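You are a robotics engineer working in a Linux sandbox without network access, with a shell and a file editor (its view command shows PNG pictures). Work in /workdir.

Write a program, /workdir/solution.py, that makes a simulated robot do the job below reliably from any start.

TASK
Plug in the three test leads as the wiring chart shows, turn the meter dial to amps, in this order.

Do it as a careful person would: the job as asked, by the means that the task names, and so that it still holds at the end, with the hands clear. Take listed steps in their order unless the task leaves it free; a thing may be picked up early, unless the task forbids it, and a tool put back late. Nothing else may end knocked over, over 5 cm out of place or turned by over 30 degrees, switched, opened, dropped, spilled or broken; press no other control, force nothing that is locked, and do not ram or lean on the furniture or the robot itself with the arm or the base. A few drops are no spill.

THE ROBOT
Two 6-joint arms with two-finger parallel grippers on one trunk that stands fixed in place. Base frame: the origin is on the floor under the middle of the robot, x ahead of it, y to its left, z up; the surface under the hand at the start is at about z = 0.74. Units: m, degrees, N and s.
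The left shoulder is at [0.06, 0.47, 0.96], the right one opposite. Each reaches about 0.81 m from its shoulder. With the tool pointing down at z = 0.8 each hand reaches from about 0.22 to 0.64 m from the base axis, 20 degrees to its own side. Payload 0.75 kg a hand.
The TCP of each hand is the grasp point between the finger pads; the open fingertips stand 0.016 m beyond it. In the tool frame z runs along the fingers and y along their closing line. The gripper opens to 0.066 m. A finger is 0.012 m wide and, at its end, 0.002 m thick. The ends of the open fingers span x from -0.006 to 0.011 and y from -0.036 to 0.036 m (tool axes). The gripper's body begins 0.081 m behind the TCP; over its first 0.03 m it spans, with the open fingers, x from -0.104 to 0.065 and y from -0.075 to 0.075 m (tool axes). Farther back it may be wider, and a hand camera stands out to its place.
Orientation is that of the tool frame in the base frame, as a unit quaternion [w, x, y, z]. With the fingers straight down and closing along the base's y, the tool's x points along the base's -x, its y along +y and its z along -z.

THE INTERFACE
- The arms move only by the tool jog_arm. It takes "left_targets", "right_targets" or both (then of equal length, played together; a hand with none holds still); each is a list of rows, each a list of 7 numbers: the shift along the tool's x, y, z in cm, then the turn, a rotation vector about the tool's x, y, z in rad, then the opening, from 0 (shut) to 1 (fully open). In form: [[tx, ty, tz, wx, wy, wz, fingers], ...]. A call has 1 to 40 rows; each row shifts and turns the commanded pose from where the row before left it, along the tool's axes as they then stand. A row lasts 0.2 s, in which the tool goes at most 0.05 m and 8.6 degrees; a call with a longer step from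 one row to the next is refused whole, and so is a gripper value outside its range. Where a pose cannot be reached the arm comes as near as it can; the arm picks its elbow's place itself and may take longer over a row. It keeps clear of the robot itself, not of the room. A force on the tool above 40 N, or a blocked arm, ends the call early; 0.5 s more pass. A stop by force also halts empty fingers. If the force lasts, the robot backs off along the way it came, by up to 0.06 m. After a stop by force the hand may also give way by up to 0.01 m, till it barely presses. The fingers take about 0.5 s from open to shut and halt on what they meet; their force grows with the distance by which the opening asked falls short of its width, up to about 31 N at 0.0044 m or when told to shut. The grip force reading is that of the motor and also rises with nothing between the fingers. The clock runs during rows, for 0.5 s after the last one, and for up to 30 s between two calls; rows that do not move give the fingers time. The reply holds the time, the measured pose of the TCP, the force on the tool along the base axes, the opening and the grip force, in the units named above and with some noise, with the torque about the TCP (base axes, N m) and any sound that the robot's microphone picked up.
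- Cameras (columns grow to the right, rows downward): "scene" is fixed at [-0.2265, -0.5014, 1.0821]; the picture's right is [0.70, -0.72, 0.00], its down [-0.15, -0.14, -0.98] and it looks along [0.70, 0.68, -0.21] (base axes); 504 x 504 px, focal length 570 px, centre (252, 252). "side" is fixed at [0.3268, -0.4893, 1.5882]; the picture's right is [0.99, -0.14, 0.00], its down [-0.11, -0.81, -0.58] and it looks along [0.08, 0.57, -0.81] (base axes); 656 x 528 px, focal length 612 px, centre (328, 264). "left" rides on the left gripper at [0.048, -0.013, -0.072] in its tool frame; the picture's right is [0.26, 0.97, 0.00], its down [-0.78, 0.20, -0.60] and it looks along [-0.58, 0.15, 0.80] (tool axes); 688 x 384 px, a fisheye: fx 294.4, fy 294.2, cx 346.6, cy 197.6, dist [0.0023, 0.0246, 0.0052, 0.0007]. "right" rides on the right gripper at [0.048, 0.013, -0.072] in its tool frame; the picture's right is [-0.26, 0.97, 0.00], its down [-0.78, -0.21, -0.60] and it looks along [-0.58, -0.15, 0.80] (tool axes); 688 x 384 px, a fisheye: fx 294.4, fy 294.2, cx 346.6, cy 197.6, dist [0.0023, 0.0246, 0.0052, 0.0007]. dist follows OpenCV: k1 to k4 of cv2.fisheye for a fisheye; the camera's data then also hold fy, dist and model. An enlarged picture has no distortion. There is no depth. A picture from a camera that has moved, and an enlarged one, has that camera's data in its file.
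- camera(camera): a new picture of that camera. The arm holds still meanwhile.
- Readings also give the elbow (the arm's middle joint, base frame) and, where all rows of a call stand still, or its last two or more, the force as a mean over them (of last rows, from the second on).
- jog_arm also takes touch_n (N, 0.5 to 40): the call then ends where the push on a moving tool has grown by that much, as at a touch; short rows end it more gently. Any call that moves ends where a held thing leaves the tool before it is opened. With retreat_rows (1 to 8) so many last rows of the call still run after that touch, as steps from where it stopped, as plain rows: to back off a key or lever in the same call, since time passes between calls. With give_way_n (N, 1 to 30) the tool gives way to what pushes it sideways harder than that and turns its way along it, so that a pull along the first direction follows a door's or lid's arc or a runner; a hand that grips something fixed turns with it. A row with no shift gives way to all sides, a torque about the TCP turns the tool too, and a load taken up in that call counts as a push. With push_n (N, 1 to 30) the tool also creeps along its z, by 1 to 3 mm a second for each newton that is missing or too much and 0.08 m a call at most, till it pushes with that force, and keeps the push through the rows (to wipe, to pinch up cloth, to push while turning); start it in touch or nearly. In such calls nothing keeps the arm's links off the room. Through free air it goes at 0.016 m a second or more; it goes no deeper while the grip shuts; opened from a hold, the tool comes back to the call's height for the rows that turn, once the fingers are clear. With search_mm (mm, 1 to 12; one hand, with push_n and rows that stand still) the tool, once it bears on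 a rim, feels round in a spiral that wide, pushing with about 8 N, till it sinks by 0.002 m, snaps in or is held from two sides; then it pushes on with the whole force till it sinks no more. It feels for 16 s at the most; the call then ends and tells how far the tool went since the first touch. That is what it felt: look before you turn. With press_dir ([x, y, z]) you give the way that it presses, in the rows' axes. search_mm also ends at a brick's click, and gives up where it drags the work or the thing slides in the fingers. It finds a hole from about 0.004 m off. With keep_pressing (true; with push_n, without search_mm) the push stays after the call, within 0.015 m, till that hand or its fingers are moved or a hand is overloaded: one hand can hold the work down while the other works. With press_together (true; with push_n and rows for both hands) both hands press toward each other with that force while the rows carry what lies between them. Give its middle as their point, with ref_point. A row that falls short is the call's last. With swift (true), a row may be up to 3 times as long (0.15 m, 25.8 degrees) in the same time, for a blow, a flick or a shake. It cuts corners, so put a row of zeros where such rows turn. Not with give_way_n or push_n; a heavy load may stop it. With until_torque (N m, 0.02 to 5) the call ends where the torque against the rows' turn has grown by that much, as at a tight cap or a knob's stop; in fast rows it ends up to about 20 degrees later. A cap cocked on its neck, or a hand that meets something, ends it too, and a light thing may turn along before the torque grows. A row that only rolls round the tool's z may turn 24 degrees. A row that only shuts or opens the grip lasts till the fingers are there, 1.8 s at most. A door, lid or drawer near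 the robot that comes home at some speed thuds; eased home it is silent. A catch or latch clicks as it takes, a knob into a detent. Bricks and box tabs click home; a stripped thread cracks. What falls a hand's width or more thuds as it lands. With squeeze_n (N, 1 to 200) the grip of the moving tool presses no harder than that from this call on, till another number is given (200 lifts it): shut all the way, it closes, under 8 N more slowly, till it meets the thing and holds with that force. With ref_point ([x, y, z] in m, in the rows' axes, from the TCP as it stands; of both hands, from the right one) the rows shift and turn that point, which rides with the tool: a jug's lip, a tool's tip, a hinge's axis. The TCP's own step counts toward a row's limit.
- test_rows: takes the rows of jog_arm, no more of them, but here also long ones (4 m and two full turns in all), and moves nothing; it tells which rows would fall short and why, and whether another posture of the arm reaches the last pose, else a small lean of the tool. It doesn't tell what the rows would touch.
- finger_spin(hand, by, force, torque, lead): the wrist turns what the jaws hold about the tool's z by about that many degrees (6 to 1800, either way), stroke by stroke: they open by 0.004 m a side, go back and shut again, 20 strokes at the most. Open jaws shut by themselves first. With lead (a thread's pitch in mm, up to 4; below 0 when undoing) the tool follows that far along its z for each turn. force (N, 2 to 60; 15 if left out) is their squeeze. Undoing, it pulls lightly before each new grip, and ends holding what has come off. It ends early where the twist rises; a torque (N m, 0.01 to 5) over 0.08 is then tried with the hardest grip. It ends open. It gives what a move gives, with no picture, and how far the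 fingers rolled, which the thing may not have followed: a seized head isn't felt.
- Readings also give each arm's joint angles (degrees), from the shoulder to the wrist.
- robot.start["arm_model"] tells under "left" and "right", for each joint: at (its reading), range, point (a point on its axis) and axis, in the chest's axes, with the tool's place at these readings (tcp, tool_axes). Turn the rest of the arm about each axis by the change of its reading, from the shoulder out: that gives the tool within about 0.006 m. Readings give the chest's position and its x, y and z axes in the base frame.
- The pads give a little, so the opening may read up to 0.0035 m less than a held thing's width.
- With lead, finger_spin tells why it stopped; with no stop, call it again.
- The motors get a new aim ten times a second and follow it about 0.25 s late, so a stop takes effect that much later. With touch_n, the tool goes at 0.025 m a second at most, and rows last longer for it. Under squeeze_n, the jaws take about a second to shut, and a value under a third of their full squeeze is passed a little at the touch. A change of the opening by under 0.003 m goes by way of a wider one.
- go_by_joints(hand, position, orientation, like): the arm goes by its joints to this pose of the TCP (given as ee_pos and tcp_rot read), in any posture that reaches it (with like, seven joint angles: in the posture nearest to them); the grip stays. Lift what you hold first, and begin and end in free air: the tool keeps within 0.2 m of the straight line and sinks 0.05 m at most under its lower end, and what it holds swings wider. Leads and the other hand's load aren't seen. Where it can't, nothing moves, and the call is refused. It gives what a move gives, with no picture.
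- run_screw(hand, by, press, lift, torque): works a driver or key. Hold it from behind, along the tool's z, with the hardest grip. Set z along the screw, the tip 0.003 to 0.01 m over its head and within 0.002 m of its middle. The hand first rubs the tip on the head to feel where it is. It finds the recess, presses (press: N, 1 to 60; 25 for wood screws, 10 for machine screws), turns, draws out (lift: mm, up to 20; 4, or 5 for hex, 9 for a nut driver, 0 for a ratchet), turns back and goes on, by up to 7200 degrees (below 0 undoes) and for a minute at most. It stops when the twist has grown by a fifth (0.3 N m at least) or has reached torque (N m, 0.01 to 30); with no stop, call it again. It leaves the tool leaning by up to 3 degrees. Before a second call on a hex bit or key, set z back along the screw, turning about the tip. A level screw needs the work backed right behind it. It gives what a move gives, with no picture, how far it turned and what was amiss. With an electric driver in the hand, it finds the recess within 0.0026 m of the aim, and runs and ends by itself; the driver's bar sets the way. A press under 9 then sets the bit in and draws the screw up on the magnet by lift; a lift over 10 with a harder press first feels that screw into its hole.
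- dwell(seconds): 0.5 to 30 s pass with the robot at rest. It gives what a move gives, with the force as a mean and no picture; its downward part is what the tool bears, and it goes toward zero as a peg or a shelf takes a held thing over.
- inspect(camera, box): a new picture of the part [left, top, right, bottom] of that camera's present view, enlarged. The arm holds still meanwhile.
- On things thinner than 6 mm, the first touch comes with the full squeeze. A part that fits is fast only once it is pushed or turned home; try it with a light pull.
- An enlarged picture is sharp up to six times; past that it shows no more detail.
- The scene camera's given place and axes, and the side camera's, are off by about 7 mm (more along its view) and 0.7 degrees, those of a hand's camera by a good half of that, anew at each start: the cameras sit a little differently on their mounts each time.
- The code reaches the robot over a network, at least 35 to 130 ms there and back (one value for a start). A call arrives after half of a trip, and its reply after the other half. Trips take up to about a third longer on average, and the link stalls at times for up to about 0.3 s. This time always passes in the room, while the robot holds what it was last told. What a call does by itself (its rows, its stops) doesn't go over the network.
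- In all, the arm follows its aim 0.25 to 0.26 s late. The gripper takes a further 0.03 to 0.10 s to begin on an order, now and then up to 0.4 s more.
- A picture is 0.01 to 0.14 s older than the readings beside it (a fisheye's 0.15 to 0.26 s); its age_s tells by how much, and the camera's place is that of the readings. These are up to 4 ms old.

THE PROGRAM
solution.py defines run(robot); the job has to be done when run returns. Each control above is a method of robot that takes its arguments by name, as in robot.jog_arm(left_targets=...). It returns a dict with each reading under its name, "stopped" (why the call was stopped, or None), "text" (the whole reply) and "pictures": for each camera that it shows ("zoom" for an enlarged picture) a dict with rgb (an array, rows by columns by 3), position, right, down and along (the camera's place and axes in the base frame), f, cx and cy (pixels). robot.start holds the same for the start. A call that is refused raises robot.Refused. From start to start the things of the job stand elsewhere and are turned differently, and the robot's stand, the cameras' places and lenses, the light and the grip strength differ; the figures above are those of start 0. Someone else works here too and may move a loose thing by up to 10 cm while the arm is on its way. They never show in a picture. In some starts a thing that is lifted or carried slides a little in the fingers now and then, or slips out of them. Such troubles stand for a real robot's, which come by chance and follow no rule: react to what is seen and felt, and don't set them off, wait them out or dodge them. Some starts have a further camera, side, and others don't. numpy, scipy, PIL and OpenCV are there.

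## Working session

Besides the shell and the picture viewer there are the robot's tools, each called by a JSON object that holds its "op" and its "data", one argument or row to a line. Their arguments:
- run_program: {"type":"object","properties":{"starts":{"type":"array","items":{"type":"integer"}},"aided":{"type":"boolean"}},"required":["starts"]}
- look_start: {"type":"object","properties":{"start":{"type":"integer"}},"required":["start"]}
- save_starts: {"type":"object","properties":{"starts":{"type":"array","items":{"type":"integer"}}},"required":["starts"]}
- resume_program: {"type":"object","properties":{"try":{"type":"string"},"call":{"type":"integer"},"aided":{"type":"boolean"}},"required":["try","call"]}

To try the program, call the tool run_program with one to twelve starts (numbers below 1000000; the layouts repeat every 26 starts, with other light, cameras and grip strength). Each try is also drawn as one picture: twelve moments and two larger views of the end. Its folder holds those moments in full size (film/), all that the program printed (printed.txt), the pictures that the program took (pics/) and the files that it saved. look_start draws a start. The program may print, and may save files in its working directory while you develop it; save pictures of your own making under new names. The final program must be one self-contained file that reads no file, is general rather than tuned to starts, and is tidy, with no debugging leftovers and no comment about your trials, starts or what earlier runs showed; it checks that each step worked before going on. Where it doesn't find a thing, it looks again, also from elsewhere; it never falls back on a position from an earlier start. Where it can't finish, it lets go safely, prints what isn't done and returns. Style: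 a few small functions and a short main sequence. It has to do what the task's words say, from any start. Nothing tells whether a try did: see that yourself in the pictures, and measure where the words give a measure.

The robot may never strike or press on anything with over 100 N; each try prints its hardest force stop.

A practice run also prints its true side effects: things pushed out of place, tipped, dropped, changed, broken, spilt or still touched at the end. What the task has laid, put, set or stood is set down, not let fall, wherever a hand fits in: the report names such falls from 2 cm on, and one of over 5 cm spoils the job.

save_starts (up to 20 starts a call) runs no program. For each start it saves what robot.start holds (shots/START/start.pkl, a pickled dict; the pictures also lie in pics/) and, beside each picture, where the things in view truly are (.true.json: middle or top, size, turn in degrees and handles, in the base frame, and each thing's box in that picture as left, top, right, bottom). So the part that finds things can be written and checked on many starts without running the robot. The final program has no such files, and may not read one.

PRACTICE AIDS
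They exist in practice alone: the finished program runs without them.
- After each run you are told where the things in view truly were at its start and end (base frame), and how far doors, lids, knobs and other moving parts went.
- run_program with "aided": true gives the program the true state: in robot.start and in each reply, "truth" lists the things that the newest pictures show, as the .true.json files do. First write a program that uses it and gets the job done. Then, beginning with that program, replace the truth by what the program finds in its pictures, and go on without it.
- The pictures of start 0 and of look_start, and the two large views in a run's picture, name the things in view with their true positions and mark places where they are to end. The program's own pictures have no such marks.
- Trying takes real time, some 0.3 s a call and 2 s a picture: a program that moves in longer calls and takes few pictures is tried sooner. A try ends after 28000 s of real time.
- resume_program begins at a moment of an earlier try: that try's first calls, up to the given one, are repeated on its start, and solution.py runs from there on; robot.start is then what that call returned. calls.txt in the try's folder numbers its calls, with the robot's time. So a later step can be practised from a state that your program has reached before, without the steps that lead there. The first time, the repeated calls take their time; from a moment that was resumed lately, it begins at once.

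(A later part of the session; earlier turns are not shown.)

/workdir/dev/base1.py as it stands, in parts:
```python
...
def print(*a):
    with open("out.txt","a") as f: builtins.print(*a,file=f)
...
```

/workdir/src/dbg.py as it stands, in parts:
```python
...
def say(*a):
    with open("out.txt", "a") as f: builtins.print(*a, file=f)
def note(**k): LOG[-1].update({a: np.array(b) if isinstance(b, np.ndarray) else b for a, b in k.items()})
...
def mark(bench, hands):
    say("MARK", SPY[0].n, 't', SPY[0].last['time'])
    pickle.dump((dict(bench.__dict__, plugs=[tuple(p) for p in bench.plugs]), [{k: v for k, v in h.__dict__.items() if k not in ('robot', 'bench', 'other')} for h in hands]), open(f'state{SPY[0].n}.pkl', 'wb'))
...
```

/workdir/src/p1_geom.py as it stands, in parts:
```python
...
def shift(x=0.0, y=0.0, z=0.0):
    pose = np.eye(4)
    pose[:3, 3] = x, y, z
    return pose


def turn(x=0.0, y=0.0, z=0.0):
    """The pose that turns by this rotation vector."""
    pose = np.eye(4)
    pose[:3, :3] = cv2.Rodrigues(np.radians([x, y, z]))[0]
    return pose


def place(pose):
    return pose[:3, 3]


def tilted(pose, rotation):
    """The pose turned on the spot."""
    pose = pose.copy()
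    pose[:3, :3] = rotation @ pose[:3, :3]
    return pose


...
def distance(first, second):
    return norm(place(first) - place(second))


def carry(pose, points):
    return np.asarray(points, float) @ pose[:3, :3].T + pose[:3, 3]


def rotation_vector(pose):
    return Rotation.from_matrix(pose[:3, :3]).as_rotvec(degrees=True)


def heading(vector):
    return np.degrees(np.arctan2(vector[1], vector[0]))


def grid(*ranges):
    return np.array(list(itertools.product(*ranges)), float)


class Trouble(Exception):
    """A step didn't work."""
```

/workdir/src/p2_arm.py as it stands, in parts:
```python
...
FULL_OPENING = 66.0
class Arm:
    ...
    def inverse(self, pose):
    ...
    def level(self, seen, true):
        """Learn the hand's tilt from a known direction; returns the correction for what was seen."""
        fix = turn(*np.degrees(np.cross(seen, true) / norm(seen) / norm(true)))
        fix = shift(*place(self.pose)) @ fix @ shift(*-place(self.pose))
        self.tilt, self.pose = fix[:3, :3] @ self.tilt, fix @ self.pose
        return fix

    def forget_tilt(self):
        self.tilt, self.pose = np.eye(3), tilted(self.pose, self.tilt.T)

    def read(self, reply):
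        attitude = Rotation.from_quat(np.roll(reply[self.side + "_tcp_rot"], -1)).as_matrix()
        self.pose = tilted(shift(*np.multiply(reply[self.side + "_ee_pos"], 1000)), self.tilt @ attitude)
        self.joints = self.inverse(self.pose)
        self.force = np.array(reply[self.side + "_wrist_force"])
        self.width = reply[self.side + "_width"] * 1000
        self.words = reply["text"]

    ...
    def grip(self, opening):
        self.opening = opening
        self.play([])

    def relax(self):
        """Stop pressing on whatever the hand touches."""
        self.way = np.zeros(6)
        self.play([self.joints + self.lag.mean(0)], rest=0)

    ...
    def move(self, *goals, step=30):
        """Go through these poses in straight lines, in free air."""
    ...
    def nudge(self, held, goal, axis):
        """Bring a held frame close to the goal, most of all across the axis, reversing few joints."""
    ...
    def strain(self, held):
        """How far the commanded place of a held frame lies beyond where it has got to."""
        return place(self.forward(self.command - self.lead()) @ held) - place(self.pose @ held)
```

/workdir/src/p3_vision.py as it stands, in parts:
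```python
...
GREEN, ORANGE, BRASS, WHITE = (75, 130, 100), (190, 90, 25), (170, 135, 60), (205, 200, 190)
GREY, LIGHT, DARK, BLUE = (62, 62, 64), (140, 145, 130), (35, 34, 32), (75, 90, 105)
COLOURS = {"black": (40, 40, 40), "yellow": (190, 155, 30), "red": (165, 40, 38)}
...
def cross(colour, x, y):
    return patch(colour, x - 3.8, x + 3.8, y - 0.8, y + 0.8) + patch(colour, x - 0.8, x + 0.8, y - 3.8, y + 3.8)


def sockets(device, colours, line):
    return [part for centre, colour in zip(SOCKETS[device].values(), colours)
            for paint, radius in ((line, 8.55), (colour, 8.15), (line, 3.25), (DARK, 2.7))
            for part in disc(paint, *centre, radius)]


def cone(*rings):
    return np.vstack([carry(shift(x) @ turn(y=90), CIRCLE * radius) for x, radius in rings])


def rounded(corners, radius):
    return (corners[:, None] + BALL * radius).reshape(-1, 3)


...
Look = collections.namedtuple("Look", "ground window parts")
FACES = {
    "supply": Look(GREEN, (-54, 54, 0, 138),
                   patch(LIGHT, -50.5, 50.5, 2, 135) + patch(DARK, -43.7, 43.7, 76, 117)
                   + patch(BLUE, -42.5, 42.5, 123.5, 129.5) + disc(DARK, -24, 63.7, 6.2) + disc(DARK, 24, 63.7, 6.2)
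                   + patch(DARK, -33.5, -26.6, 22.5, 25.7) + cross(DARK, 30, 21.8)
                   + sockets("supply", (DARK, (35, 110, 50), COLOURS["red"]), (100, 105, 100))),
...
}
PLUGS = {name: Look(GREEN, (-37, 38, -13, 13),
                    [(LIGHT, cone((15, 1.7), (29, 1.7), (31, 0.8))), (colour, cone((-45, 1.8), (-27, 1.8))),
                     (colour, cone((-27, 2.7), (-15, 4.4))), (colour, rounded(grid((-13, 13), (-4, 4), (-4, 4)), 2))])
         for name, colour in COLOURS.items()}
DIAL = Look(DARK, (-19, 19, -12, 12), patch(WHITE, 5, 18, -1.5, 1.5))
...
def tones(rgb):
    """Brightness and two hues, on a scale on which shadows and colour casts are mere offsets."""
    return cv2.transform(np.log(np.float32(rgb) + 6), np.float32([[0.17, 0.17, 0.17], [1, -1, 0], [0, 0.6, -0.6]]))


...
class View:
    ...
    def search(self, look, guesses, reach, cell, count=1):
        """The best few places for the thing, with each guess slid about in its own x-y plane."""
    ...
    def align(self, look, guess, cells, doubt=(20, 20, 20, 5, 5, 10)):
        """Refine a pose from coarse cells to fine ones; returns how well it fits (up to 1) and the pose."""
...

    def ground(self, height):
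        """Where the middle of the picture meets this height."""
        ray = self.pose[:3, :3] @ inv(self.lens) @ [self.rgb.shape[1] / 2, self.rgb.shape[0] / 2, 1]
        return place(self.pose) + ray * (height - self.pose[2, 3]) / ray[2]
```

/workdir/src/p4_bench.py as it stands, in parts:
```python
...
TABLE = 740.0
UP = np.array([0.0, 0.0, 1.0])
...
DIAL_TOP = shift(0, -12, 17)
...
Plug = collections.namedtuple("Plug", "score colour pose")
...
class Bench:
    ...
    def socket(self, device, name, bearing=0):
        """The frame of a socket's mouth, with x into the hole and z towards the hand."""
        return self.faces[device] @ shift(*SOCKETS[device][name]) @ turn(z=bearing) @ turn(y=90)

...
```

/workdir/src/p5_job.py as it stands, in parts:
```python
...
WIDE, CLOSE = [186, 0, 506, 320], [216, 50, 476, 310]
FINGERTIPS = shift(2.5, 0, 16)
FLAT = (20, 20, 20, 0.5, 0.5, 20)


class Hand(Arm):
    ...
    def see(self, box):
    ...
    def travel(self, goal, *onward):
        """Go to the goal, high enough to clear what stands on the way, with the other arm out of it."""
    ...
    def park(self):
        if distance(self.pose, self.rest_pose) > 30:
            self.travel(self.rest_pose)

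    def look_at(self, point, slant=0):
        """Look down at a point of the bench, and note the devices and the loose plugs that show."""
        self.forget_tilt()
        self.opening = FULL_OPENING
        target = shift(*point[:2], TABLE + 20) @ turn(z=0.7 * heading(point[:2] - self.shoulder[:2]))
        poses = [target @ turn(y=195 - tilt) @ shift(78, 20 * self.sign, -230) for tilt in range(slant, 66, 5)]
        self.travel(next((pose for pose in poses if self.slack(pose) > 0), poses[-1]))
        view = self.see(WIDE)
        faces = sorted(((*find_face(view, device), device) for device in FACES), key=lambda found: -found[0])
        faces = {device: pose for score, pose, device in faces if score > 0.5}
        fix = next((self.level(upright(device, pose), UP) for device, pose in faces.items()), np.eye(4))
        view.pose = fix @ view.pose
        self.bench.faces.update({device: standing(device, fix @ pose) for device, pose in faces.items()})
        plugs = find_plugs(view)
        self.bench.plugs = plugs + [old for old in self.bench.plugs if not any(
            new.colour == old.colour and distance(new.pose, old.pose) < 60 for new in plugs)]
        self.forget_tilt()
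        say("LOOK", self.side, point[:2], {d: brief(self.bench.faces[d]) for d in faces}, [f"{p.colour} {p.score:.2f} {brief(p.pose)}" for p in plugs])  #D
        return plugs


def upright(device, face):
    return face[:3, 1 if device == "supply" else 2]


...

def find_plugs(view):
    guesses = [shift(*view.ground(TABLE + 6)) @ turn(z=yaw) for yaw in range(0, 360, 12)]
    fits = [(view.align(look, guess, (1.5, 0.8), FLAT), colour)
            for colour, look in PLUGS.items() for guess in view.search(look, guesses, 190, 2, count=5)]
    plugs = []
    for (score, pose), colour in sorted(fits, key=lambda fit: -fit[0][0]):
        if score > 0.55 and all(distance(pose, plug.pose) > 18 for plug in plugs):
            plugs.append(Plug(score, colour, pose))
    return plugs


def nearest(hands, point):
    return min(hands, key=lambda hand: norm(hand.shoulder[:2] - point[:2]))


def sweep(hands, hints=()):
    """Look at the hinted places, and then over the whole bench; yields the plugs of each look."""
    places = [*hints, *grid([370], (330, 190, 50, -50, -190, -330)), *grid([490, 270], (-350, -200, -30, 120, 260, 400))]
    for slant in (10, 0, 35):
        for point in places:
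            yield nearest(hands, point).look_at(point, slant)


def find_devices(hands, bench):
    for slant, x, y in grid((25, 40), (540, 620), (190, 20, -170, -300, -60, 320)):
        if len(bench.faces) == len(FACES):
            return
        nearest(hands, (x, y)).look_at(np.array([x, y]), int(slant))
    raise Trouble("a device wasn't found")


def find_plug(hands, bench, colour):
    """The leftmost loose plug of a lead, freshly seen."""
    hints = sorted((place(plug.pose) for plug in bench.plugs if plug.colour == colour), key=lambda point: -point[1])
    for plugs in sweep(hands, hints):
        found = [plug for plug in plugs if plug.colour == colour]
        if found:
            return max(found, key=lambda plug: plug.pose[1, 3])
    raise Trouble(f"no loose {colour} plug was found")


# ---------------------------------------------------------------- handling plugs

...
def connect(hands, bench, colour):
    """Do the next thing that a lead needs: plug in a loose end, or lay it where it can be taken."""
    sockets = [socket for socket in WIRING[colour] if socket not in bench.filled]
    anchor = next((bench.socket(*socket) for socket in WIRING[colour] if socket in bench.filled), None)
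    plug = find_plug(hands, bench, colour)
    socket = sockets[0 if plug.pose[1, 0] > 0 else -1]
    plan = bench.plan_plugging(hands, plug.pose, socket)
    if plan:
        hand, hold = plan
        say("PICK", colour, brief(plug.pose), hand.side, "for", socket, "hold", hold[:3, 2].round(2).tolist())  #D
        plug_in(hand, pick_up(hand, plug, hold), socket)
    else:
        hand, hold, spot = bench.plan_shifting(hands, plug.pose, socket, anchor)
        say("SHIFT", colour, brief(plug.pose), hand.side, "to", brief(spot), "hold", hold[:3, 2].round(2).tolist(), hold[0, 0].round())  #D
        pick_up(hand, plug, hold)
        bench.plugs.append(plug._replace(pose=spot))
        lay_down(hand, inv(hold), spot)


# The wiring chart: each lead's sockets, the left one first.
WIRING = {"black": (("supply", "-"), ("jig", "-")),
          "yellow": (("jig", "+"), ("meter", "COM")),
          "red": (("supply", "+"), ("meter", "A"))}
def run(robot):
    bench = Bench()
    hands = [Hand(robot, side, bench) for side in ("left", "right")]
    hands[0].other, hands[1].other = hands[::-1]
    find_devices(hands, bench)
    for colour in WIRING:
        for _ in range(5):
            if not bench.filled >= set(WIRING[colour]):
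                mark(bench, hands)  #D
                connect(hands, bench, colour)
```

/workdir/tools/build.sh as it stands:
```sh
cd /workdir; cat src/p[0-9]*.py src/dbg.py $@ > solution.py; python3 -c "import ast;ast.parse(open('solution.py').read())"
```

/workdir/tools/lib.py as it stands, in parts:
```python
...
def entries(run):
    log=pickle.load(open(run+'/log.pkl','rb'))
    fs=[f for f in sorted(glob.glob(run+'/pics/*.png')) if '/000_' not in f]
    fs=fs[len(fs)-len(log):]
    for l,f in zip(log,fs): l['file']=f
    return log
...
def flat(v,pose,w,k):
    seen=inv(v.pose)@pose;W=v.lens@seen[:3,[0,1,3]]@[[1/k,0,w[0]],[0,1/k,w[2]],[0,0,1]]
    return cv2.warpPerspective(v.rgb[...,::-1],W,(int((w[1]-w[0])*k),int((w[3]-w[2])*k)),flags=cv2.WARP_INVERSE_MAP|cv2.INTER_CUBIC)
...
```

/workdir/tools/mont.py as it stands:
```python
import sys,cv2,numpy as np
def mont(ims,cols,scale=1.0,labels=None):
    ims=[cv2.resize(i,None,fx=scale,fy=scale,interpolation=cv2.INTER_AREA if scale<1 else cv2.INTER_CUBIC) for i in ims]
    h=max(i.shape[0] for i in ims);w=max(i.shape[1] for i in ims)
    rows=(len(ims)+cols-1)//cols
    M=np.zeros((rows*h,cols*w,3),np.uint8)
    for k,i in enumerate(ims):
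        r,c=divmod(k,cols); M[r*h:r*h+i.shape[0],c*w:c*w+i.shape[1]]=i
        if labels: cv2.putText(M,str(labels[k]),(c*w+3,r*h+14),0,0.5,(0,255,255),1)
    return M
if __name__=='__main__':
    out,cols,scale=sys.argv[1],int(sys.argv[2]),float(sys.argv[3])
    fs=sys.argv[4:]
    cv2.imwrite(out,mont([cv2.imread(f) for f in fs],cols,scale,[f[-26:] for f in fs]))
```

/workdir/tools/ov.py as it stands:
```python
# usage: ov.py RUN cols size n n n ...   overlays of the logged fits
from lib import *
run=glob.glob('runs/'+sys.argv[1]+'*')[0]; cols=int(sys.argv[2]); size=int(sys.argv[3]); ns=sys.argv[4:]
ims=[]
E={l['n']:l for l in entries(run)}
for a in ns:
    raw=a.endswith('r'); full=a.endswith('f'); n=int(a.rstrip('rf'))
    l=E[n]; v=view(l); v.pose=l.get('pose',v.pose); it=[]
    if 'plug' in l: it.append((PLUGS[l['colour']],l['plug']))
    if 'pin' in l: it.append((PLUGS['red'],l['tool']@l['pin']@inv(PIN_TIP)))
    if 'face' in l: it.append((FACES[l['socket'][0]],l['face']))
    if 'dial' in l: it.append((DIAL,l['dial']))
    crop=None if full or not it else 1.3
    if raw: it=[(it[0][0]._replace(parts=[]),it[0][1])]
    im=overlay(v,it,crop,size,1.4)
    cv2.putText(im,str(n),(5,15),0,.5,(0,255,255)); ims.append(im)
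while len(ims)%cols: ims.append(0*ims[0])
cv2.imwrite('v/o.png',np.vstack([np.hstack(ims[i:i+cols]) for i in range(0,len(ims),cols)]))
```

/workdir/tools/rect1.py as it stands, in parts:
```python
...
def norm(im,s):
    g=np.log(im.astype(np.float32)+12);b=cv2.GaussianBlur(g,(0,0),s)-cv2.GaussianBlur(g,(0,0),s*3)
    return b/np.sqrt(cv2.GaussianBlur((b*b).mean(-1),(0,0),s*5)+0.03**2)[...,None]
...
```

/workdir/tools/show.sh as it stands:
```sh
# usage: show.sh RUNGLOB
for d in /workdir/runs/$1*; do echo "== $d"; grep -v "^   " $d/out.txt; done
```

```bash
cd /workdir && python3 - <<'E'
import re
s=open('src/p3_vision.py').read()
s=s.replace('''    def ground(self, height):
        """Where the middle of the picture meets this height."""
        ray = self.pose[:3, :3] @ inv(self.lens) @ [self.rgb.shape[1] / 2, self.rgb.shape[0] / 2, 1]
        return place(self.pose) + ray * (height - self.pose[2, 3]) / ray[2]
''','''    def ground(self, height):
        """Where the middle of the picture meets this height."""
        ray = self.pose[:3, :3] @ inv(self.lens) @ [self.rgb.shape[1] / 2, self.rgb.shape[0] / 2, 1]
        return place(self.pose) + ray * (height - self.pose[2, 3]) / ray[2]

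    def apart(self, first, second):
        """How far one pose lies beside the line of sight to another."""
        rays = [place(pose) - place(self.pose) for pose in (first, second)]
        return norm(np.cross(*rays)) / norm(rays[1])

    def colour(self, pose):
        """The name of the colour that a plug at this pose has."""
        pixels = carry(inv(self.pose) @ pose, grid(range(-10, 11, 2), (-2, 0, 2), [5])) @ self.lens.T
        columns, rows = np.int32(np.clip(pixels[:, :2] / pixels[:, 2:], 0, np.subtract(self.rgb.shape[1::-1], 1))).T
        seen = tones([[np.median(self.rgb[rows, columns], axis=0)]])
        return min(COLOURS, key=lambda name: norm((tones([[COLOURS[name]]]) - seen)[..., 1:]))
''')
open('src/p3_vision.py','w').write(s)

s=open('src/p5_job.py').read()
s=s.replace('''        plugs = find_plugs(view)
        self.bench.plugs''','''        seated = [self.bench.socket(*socket) @ shift(-15) for socket in self.bench.filled]
        plugs = [plug for plug in find_plugs(view, COLOURS) if all(view.apart(plug.pose, pose) > 15 for pose in seated)]
        self.bench.plugs''')
a=s.index('def find_plugs(view)'); b=s.index('def nearest')
s=s[:a]+'''def find_plugs(view, colours):
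    guesses = [shift(*view.ground(TABLE + 6)) @ turn(z=yaw) for yaw in range(0, 360, 12)]
    reach = 0.6 * distance(view.pose, guesses[0])
    fits = [(*view.align(PLUGS[colour], guess, (1.5, 0.8), FLAT), colour) for colour in colours
            for guess in view.search(PLUGS[colour], guesses, reach, 2, count=6) if view.colour(guess) == colour]
    plugs = []
    for score, pose, colour in sorted(fits, key=lambda fit: -fit[0]):
        if score > LIKELY[colour] and all(view.apart(pose, plug.pose) > 14 for plug in plugs):
            plugs.append(Plug(score, colour, pose))
    return plugs


'''+s[b:]
s=s.replace('''FLAT = (20, 20, 20, 0.5, 0.5, 20)
''','''FLAT = (20, 20, 20, 0.5, 0.5, 20)
LIKELY = {"black": 0.52, "yellow": 0.6, "red": 0.65}
''')
a=s.index('def sweep('); b=s.index('def find_devices')
s=s[:a]+s[b:]
a=s.index('def find_plug(hands'); b=s.index('# ---------------------------------------------------------------- handling')
s=s[:a]+'''def find_plug(hands, bench, colour, side):
    """Look for a lead's loose plug where one was seen, then on this side of the bench (1 is left), then all over."""
    hints = sorted((place(plug.pose) for plug in bench.plugs if plug.colour == colour), key=lambda at: -side * at[1])
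    places = np.vstack([grid([370], (190, 320, 60, -190, -60, -320)), grid([490, 270], (200, 350, 50, -90, -230, -370))])
    for slant in (10, 0, 35):
        for point in [*hints, *places * (1, side)]:
            found = [plug for plug in nearest(hands, point).look_at(point, slant) if plug.colour == colour]
            if found:
                return max(found, key=lambda plug: side * plug.pose[1, 3])
    raise Trouble(f"no loose {colour} plug was found")


'''+s[b:]
s=s.replace("plug = find_plug(hands, bench, colour)","plug = find_plug(hands, bench, colour, 1 if sockets[0] == WIRING[colour][0] else -1)")
s=s.replace('''# The wiring chart: each''','''# ---------------------------------------------------------------- the dial


def sight_dial(hand, reach):
    """Find the meter from above; returns how far its dial stands turned from OFF."""
    view, look, face = hand.see(WIDE), FACES["meter"], hand.bench.faces["meter"]
    guesses = [face @ shift(z=z) @ turn(z=yaw) for yaw in range(-15, 16, 5) for z in (-12, 0, 12)]
    score, face = view.align(look, view.search(look, guesses, reach, 1.5)[0], (1.5, 0.8, 0.5))
    if score < 0.35:
        raise Trouble("the meter isn't where it was seen")
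    guesses = [face @ DIAL_TOP @ turn(z=180 - angle) for angle in range(-6, 142, 3)]
    pointer = view.search(DIAL, guesses, 1.5, 0.5)[0]
    note(dial=pointer)  #D
    say("dial", round(score, 2), "moved", place(inv(hand.bench.faces["meter"]) @ face), rotation_vector(inv(hand.bench.faces["meter"]) @ face), "angle", -heading(-(inv(face) @ pointer)[:, 0]))  #D
    hand.bench.faces["meter"] = hand.level(upright("meter", face), UP) @ face
    return -heading(-(inv(face) @ pointer)[:, 0])


def turn_dial(hands, bench):
    """Straddle the dial's bar and roll the wrist; true if the dial then points at amps."""
    hand = nearest(hands, place(bench.faces["meter"]))

    def fork(angle, height):
        """The tool with its fingertips this far above the bar, leaning no more than the arm's reach demands."""
        top = bench.faces["meter"] @ DIAL_TOP
        axis = np.cross(place(top) - hand.shoulder, UP)
        leans = [turn(*axis * lean / norm(axis))[:3, :3] for lean in range(0, 40, 2)]
        lean = next((lean for lean in leans if hand.inverse(tilted(top @ turn(x=180), lean))[2] > 38), leans[-1])
        return tilted(top @ shift(z=height) @ turn(z=-angle) @ turn(x=180), lean) @ inv(FINGERTIPS)

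    hand.opening = FULL_OPENING
    hand.travel(fork(0, 90))
    angle = sight_dial(hand, 60)
    if angle < AMPS - 8:
        hand.opening = 30
        hand.move(fork(angle, 70), fork(angle, 20))
        sight_dial(hand, 15)
        hand.opening = 22
        hand.move(fork(angle, 5), step=10)
        for height in (-2, -8):
            hand.nudge(FINGERTIPS, fork(angle, height) @ FINGERTIPS, UP)
        say("at dial", place(inv(fork(angle, -8)) @ hand.pose), hand.strain(FINGERTIPS), hand.pose[:3, 2].round(2).tolist())  #D
        hand.grip(10)
        hand.move(*[fork(turned, -8) for turned in np.linspace(angle, AMPS + 10, 30)])
        say("turned", place(inv(fork(AMPS, -8)) @ hand.pose), rotation_vector(inv(fork(AMPS, -8)) @ hand.pose), hand.width)  #D
        hand.relax()
        hand.grip(24)
        hand.move(fork(AMPS, 90))
        hand.grip(FULL_OPENING)
        angle = sight_dial(hand, 30)
    hand.forget_tilt()
    return angle >= AMPS - 8


AMPS = 135
# The wiring chart: each''')
s+='''    mark(bench, hands)  #D
    say("DIAL", turn_dial(hands, bench))
    for hand in hands:
        hand.park()
'''
open('src/p5_job.py','w').write(s)
E
sh tools/build.sh
```

```text
(no output)
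```

{"op": "run_program", "data": {
  "starts": [15],
  "aided": true
}}

```text
start 15: the program ran to its end; ended at 157 s after 114 calls; force stops 0; side effects: black plug b is still touched; picture: runs/019_start15/film.png
truly, at the start (base frame, m): red test lead middle [0.28, -0.052, 0.743]; red banana plug middle [0.268, 0.209, 0.746], turned -82.0 degrees; red banana plug middle [0.291, -0.314, 0.746], turned -104.0 degrees; yellow test lead middle [0.33, 0.022, 0.743]; yellow banana plug middle [0.347, 0.218, 0.746], turned -78.0 degrees; yellow banana plug middle [0.313, -0.174, 0.746], turned -108.0 degrees; black test lead middle [0.402, 0.012, 0.743]; black banana plug middle [0.44, 0.226, 0.746], turned -87.0 degrees; black banana plug middle [0.365, -0.201, 0.746], turned -122.0 degrees; meter dial middle [0.522, -0.174, 0.782], turned to 0.0 degrees (shut 0.0, open 135.0); orange multimeter middle [0.534, -0.174, 0.758], turned -89.0 degrees; bench supply middle [0.59, 0.171, 0.81], turned -90.0 degrees; teal microscope camera middle [0.303, 0.348, 0.759], turned -84.0 degrees; test jig middle [0.572, -0.027, 0.759], turned -118.0 degrees
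truly, at the end (base frame, m): red test lead middle [0.28, -0.052, 0.743]; red banana plug middle [0.268, 0.209, 0.746], turned -82.0 degrees; red banana plug middle [0.291, -0.314, 0.746], turned -104.0 degrees; yellow test lead middle [0.33, 0.022, 0.743]; yellow banana plug middle [0.347, 0.218, 0.746], turned -77.0 degrees; yellow banana plug middle [0.313, -0.174, 0.746], turned -109.0 degrees; black test lead middle [0.458, 0.103, 0.792]; black banana plug middle [0.487, 0.2, 0.782], turned -80.0 degrees; black banana plug middle [0.54, 0.008, 0.803], turned -157.0 degrees; meter dial middle [0.522, -0.174, 0.782], turned to 0.0 degrees (shut 0.0, open 135.0); test jig middle [0.572, -0.027, 0.759], turned -118.0 degrees; bench supply middle [0.59, 0.171, 0.81], turned -90.0 degrees; orange multimeter middle [0.534, -0.174, 0.758], turned -89.0 degrees; wiring chart middle [0.769, -0.114, 0.873], turned -89.0 degrees; teal microscope camera middle [0.303, 0.348, 0.759], turned -84.0 degrees; red column knob middle [0.303, 0.417, 0.748], turned -90.0 degrees
truly, parts that move: meter dial turns from 0 (shut) to 135 (open) degrees: 0 at the start, 0 to 0 on the way, 0 at the end
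```

```bash
cd /workdir && sh tools/show.sh 019 | sed -n '/RESULT/,$p'
```

```text
RESULT ('supply', '-') 0 True pin at [16.4 -0.4 -1.2] [-0.2 -0.7 -0.3]
MARK 42 t 71.9
mount right 0.68 [ 5.6 -4.5 -2.8]
LOOK right [ 370. -190.] {'meter': '(530 -163 776|-87)'} ['red 0.87 (289 -304 752|-85)', 'yellow 0.83 (309 -166 748|-93)', 'black 0.67 (362 -154 742|-77)']
PICK black (362 -154 742|-77) right for ('jig', '-') hold [0.64, -0.0, -0.77]
mount right 0.49 [-0.1 -3.6 11.1]
sight black 0.65 (354 -153 733|-78) [-1.9 -7.9 -9.1] [-0.   0.1 -0.9]
sight black 0.55 (358 -158 731|-79) [ 5.4  2.5 -1.8] [-0.2 -0.  -1. ]
tilt [-3.5 -2.7  0.3]
at plug [1.1 0.5 5. ] strain [ 0.   4.  -5.9]
sight black 0.57 (359 -159 735|-78) [-2. -0.  2.] [-0.2 -0.1  0.8]
in hand 0.38 [-0.3  1.3 -0. ] [-0.1  0.  -1.5] vs plan [-2.5 -0.  -2.9] [-0.  -0.8 -0. ]
INSERT ('jig', '-') right bearing (np.float64(5.511986625705116), -40)
socket 0.68 moved [0.7 3.5 9.3] tilt [-2.1 -2.   0. ]
socket 0.73 moved [-0.1 -0.1  0.8] tilt [-1.9 -1.7  0. ]
push [-6.1 -1.6 -2. ] [-0.3 -0.5 -0.8] strain [1.8 1.9 3.4] F [  4.4  -6.8 -11. ]
push [-3.5  0.2  0.2] [-0.6 -1.6 -0.4] strain [1.8 1.6 3.2] F [ 3.1 -2.  -4.5]
push [-3.4  1.3 -0.6] [-0.6 -1.5 -0.3] strain [4.2 0.3 3.7] F [ 3.1 -1.6 -3.5]
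push [1.5 1.5 0.8] [-0.6 -2.  -0.3] strain [ 1.8 -1.2  2.9] F [  3.9  -6.1 -11.3]
push [1.9 1.4 0.4] [-0.6 -1.9 -0.4] strain [ 3.8 -1.   3.3] F [  7.   -6.8 -11.2]
push [ 1.9  1.  -0.5] [-0.6 -1.6 -0.4] strain [ 6.2 -0.7  4.2] F [  6.8  -6.1 -11.9]
socket 0.72 moved [ 0.1 -0.4 -0.3] tilt [-2.  -1.3  0. ]
RESULT ('jig', '-') 0 False pin at [1.9 1.4 0. ] [-0.5 -2.  -0.4]
touch [0.  0.1 1.5] [-1.2 -0.4  1.9]
socket 0.71 moved [ 0.2 -0.1  0.2] tilt [-1.8 -1.6  0. ]
push [-4.9 -0.8  1. ] [ 0.2 -0.   0.1] strain [ 1.8  2.8 -0.6] F [2.3 0.7 0.9]
push [-3.9  0.1  0.1] [0.  0.5 0.4] strain [ 3.1  2.7 -0.6] F [4.5 0.9 1. ]
push [-0.5 -0.2  0.9] [0.2 0.5 0.2] strain [ 2.2  2.9 -1.5] F [3.5 0.4 0.4]
push [ 1.8 -0.8  0.5] [0.1 1.  0.1] strain [ 2.3  3.6 -2. ] F [3.8 0.8 1.3]
push [ 2.  -1.1  0. ] [-0.1  1.3  0.1] strain [ 4.7  3.8 -1.5] F [ 5.8 -0.7 -1.8]
socket 0.65 moved [0.9 0.4 1. ] tilt [-1.6 -1.6 -0. ]
RESULT ('jig', '-') 1 False pin at [ 1.  -1.6 -1. ] [-0.1  1.4 -0.1]
touch [ 0.  -1.9 -0.3] [-0.6 -0.2  1.1]
socket 0.7 moved [-0.5 -0.1 -0.9] tilt [-1.9 -1.8  0. ]
push [-9.3 -0.8 -1. ] [-0.2 -0.7 -0.4] strain [4.4 3.4 1.7] F [ 4.3 -2.2 -5.6]
push [-6.3 -0.5  0.6] [-0.3 -1.3 -0.3] strain [3.9 3.9 1.1] F [ 3.9 -4.1 -8.1]
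push [-1.3  1.1  0.7] [-0.3 -1.4  0.2] strain [1.4 2.8 0.4] F [  5.3  -6.9 -12.6]
push [-2.3  0.3 -2.5] [-0.3 -0.5 -0.4] strain [4.9 2.5 3. ] F [3.8 0.5 0.1]
socket 0.69 moved [-0.5  0.2 -0.2] tilt [-1.9 -1.4  0. ]
RESULT ('jig', '-') 2 False pin at [-1.8  0.  -2.1] [-0.3 -0.8 -0.6]
touch [ 0.  -0.2 -3.5] [ 1.3  0.4 -2.2]
socket 0.72 moved [-0.   0.1  0.4] tilt [-1.7 -1.5  0. ]
push [-6.1  0.7 -0.8] [1.  1.5 0.9] strain [-1.6 -2.4 -0.5] F [2.8 0.9 2.2]
push [-4.1  0.9  0.7] [1.1 1.3 0.8] strain [-1.2 -3.3 -1.1] F [2.5 1.2 3.3]
push [-4.2 -0.8  0.2] [1.  1.8 0.6] strain [ 1.3 -2.5 -1.2] F [2.7 0.6 1.6]
push [-1.5 -1.  -0.3] [0.9 2.2 1.1] strain [ 1.1 -1.6 -0.8] F [ 3.3 -0.4 -1.1]
push [ 2.1 -0.4  0.8] [0.7 1.9 1.4] strain [ 0.  -1.2 -1.5] F [ 4.2 -2.8 -4.1]
push [ 3.3 -0.1  0.7] [1.3 2.  0.9] strain [ 1.2 -1.5 -1.4] F [ 6.7 -5.1 -6.4]
push [ 3.5 -0.3 -0.1] [1.4 2.5 0.9] strain [ 3.4 -1.3 -0.5] F [ 6.1 -3.5 -4.5]
push [ 3.6 -0.4 -0.2] [1.3 2.5 1. ] strain [ 5.7 -1.2 -0.3] F [ 8.2 -5.3 -8.2]
socket 0.67 moved [1.9 0.  0.9] tilt [-1.4 -2.  -0. ]
RESULT ('jig', '-') 3 False pin at [ 1.5 -0.5 -1.5] [1.4 3.1 0.8]
touch [ 0.  -0.9 -1. ] [-0.5 -0.3  1.1]
socket 0.72 moved [-1.1  0.8 -1.4] tilt [-1.9 -1.8  0. ]
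push [-10.4   0.1  -0.3] [-0.3 -0.7  0.4] strain [5.1 1.5 1.7] F [ 3.2 -2.5 -5.2]
socket 0.74 moved [ 0.2 -0.6  0.6] tilt [-1.8 -1.9  0. ]
RESULT ('jig', '-') 4 False pin at [-10.6   0.7  -0.9] [-0.  -0.6  0.4]
touch [  0.    4.1 -14.1] [  8.3   3.1 -14.3]
CRASH Traceback (most recent call last):
  File "solution.py", line 907, in run
  File "solution.py", line 870, in run
  File "solution.py", line 791, in connect
  File "solution.py", line 778, in plug_in
<run_path>.Trouble: the plug didn't go into jig -

END t 157.2 rt 186
```

```bash
cd /workdir && grep -B1 "^socket\|^sight\|^in hand\|^mount" runs/019_start15/out.txt | grep pic | awk '{print $1}' | tr '\n' ' '; sed -n '/INSERT (.jig/,$p' runs/019_start15/out.txt | grep "^   " | cut -c1-140 | head -24
```

```text
#3 #8 #13 #15 #19 #22 #25 #28 #39 #46 #48 #50 #54 #57 #60 #63 #70 #75 #81 #86 #91 #96 #105 #110 #112    #59 r27 t=110.2 rt=108 p=[515.7   3.4 848.5] q=[ 53  46  73 -59  26  74] F=[ -8.1 -10.1   3.6] w=11.0
   lag [-0.03, 0.7, -0.48, -0.87, -0.54, 0.88] miss [-2.2 -1.3 -1.1]
   #60 pic
   #61 r5 t=112.2 rt=113 p=[528.2   5.9 818.9] q=[ 51  51  70 -59  24  76] F=[-8.3 -9.1  5.5] w=11.0
   lag [-0.03, 0.52, -0.66, 0.02, -0.28, -0.04] miss [-0.9 -0.2 -3. ]
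   #62 r1 t=113.1 rt=115 p=[530.3   6.9 818.9] q=[ 51  52  69 -58  24  76] F=[ -8.9 -10.6   5. ] w=11.0
   #63 pic
   #64 r1 t=114.2 rt=117 p=[530.1   7.7 817.2] q=[ 51  52  69 -57  24  75] F=[ -7.5 -10.6   4.4] w=11.0
   #65 r1 t=115.1 rt=119 p=[529.4   5.7 814.8] q=[ 51  52  69 -55  24  72] F=[-3.4 -3.6  3.1] w=11.0
   #66 r1 t=116.0 rt=120 p=[530.5   5.  814.7] q=[ 51  52  69 -55  24  72] F=[-2.6 -2.8  3.1] w=11.0
   #67 r1 t=116.8 rt=122 p=[529.6   4.4 809.9] q=[ 51  52  69 -55  24  72] F=[ -8.  -10.    3.9] w=11.0
   #68 r1 t=117.6 rt=123 p=[529.9   4.6 809.5] q=[ 51  52  68 -55  24  72] F=[ -7.7 -10.6   7. ] w=11.0
   #69 r1 t=118.5 rt=124 p=[530.4   5.2 809.4] q=[ 51  52  68 -55  24  73] F=[ -8.6 -10.3   6.8] w=11.0
   #70 pic
   #71 r1 t=119.5 rt=127 p=[530.7   6.3 810.2] q=[ 51  52  68 -54  24  72] F=[-0.2 -1.5 -0.9] w=11.0
   #72 r3 t=120.8 rt=129 p=[530.7   5.9 814.2] q=[ 51  52  68 -52  25  69] F=[ 3.7  4.4 -7.5] w=11.0
   lag [0.18, -2.63, 0.57, -1.42, -0.11, 1.8] miss [ 0.  -0.4 -5.2]
   #73 r4 t=122.3 rt=132 p=[531.    3.8 815.1] q=[ 51  52  69 -58  25  75] F=[-1.4  0.4  3. ] w=11.0
   lag [0.47, -0.19, 1.71, -2.11, -0.8, 2.56] miss [ 1.3 -2.4 -6.1]
   #74 r1 t=123.1 rt=134 p=[529.   7. 816.] q=[ 52  52  69 -60  25  77] F=[-1.1 -0.6  4.2] w=11.0
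   #75 pic
   #76 r1 t=124.2 rt=136 p=[528.4   7.1 814.9] q=[ 52  52  69 -61  25  78] F=[0.6 1.  2.3] w=11.0
   #77 r1 t=125.1 rt=138 p=[529.1   6.7 813.7] q=[ 52  52  69 -63  25  80] F=[0.6 1.2 4.5] w=11.0
   #78 r1 t=125.9 rt=139 p=[528.3   6.5 810.3] q=[ 52  52  69 -64  24  81] F=[0.2 0.5 3.5] w=11.0
```

```bash
cd /workdir && python3 tools/ov.py 019 4 380 54 57 63 63r 70 70r 105 105r
```

```text
(no output)
```

View /workdir/v/o.png

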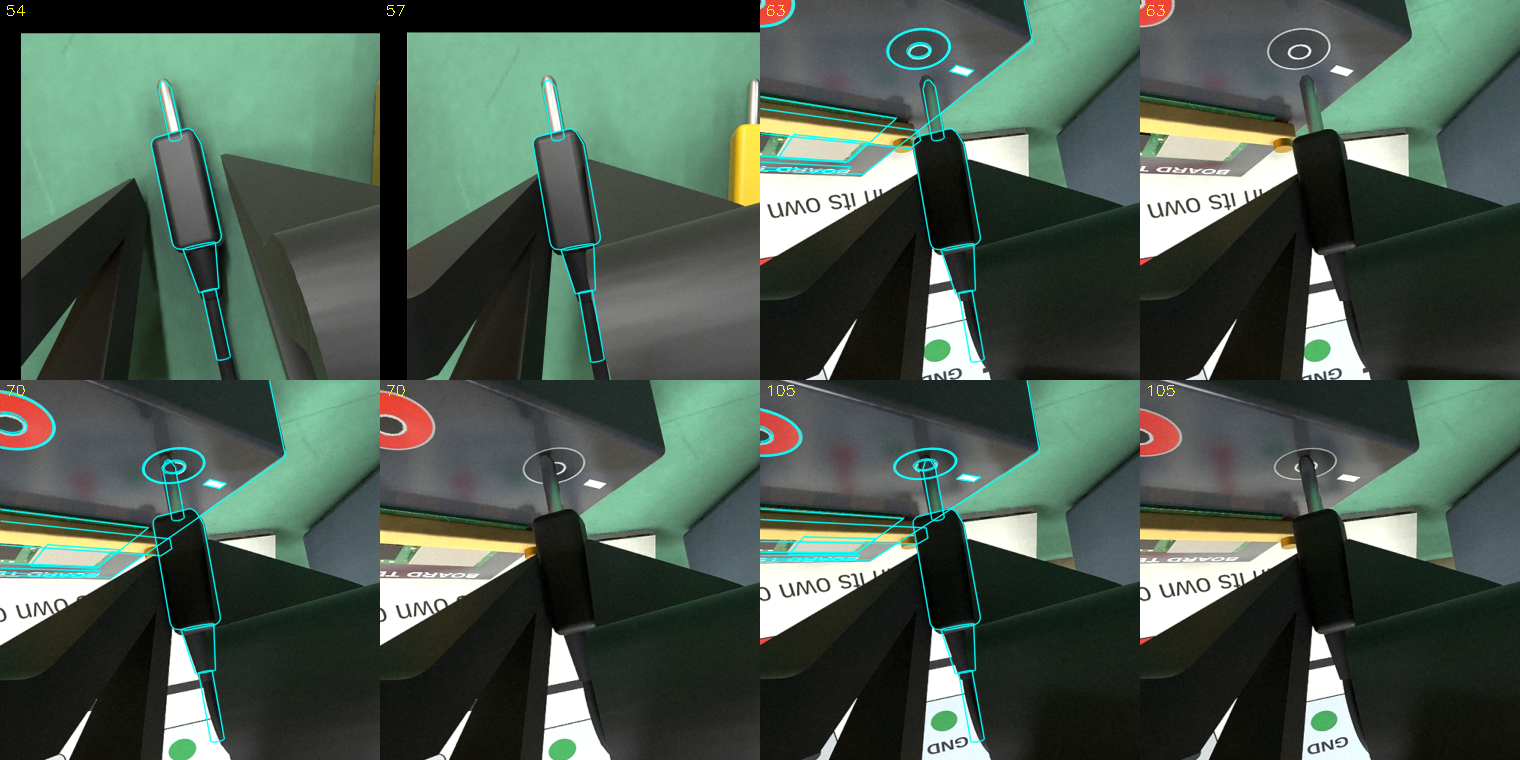

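```bash
cd /workdir && cat > tools/t9.py <<'E'
from lib import *
ims=[]
for r,ns in (('019',(19,22,54,57)),('018',(58,))):
    E={l['n']:l for l in entries(glob.glob(f'runs/{r}*')[0])}
    for n in ns:
        while n not in E or 'plug' not in E[n]: n-=1
        l=E[n];v=view(l);v.pose=l['pose'];w=(-30,36,-9,9);k=14
        im=np.ascontiguousarray(cv2.convertScaleAbs(flat(v,l['plug'],w,k),alpha=1.3))
        eye=place(inv(l['plug'])@v.pose);print(n,eye,v.lens[0,0],v.rgb.shape)
        for _,p in PLUGS['red'].parts:
            f=eye[:2]+(p-eye)[:,:2]*eye[2]/(eye[2]-p[:,2:])
            h=cv2.convexHull(np.float32((f-(w[0],w[2]))*k))
            cv2.polylines(im,[np.int32(h*16)],True,(255,0,255),1,cv2.LINE_AA,4)
        ims.append(im)
cv2.imwrite('v/o.png',np.vstack(ims))
E
python3 tools/t9.py
```

```text
19 [-25.2  39.1  97.6] 665.2 (688, 688, 3)
22 [-25.9  10.8 103.5] 665.2 (688, 688, 3)
54 [-22.2 -17.5  93.9] 665.2 (688, 688, 3)
57 [-21.6 -19.9  93.7] 665.2 (688, 688, 3)
58 [-25.3   9.2 101.2] 665.2 (688, 688, 3)
```

View /workdir/v/o.png

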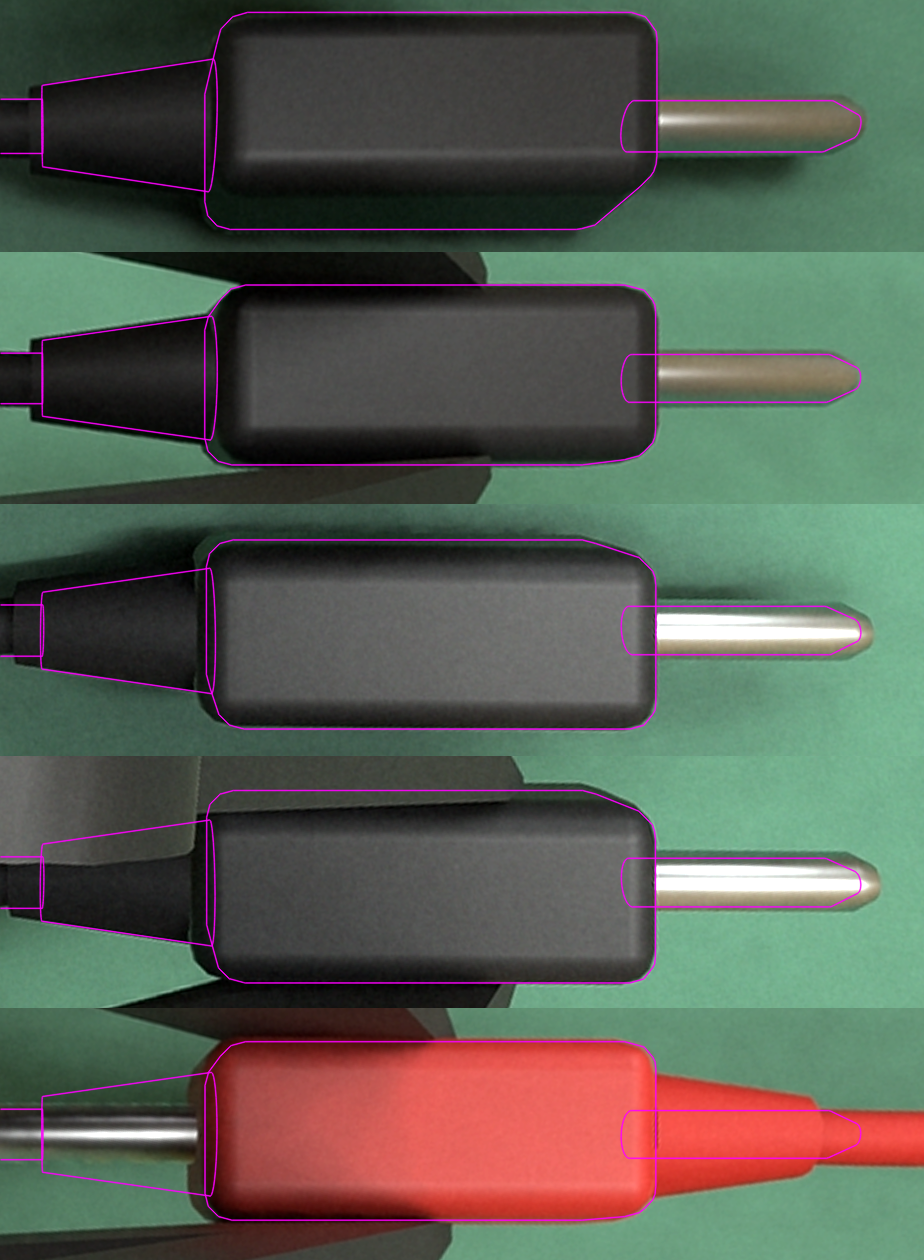

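```bash
cd /workdir && python3 - <<'E'
s=open('src/p3_vision.py').read()
s=s.replace('''PLUGS = {name: Look(GREEN, (-37, 38, -13, 13),
                    [(LIGHT, cone((15, 1.7), (29, 1.7), (31, 0.8))), (colour, cone((-45, 1.8), (-27, 1.8))),
                     (colour, cone((-27, 2.7), (-15, 4.4))), (colour, rounded(grid((-13, 13), (-4, 4), (-4, 4)), 2))])
''','''PIN = Look(GREEN, (21, 38, -6, 6), [((165, 150, 125), cone((15, 1.8), (28.8, 1.8), (30.6, 0.9), (31, 0.3)))])
PLUGS = {name: Look(GREEN, (-37, 38, -13, 13),
                    PIN.parts + [(colour, cone((-45, 1.8), (-27, 1.8))), (colour, cone((-27.3, 2.8), (-15, 4.5))),
                                 (colour, rounded(grid((-13, 13), (-4, 4), (-4, 4)), 2))])
''')
open('src/p3_vision.py','w').write(s)
E
cat > tools/t9.py <<'E'
from lib import *
ims=[]
for r,ns in (('019',(19,22,54,57)),):
    E={l['n']:l for l in entries(glob.glob(f'runs/{r}*')[0])}
    for n in ns:
        l=E[n];v=view(l);v.pose=l['pose'];w=(14,36,-6,6);k=24
        sc,p=v.align(PIN,v.search(PIN,[l['plug']],3,0.3)[0],(0.4,0.2),(5,5,.01,.01,.01,.01))
        s2,p2=v.align(PLUGS['black'],l['plug'],(1.2,.6,.3),FLAT)
        s3,p3=v.align(PLUGS['black'],l['plug']@shift(-1,0,4),(.6,.3),FLAT)
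        print(n,round(sc,2),place(inv(l['plug'])@p).round(2).tolist(),round(s2,2),place(inv(l['plug'])@p2),round(s3,2),place(inv(l['plug'])@p3))
        im=np.ascontiguousarray(cv2.convertScaleAbs(flat(v,p,w,k),alpha=1.3))
        eye=place(inv(p)@v.pose)
        for _,p in PIN.parts:
            f=eye[:2]+(p-eye)[:,:2]*eye[2]/(eye[2]-p[:,2:])
            h=cv2.convexHull(np.float32((f-(w[0],w[2]))*k))
            cv2.polylines(im,[np.int32(h*16)],True,(255,0,255),1,cv2.LINE_AA,4)
        ims.append(im)
cv2.imwrite('v/o.png',np.vstack([np.hstack(ims[:2]),np.hstack(ims[2:])]))
E
python3 tools/t9.py
```

```text
19 0.51 [0.62, -0.07, -0.0] 0.5 [-0.3  0.4  0.7] 0.5 [-0.2  0.3  0.5]
22 0.45 [0.13, 0.04, -0.0] 0.58 [-0.2  0.1  0.4] 0.58 [-0.2  0.1  0.4]
54 0.41 [1.17, -0.04, -0.0] 0.54 [-0.9 -0.6  2.2] 0.54 [-1.  -0.6  2.2]
57 0.51 [1.73, 0.02, -0.0] 0.4 [ 0.9  0.6 -2. ] 0.4 [ 0.8  0.5 -1.9]
```

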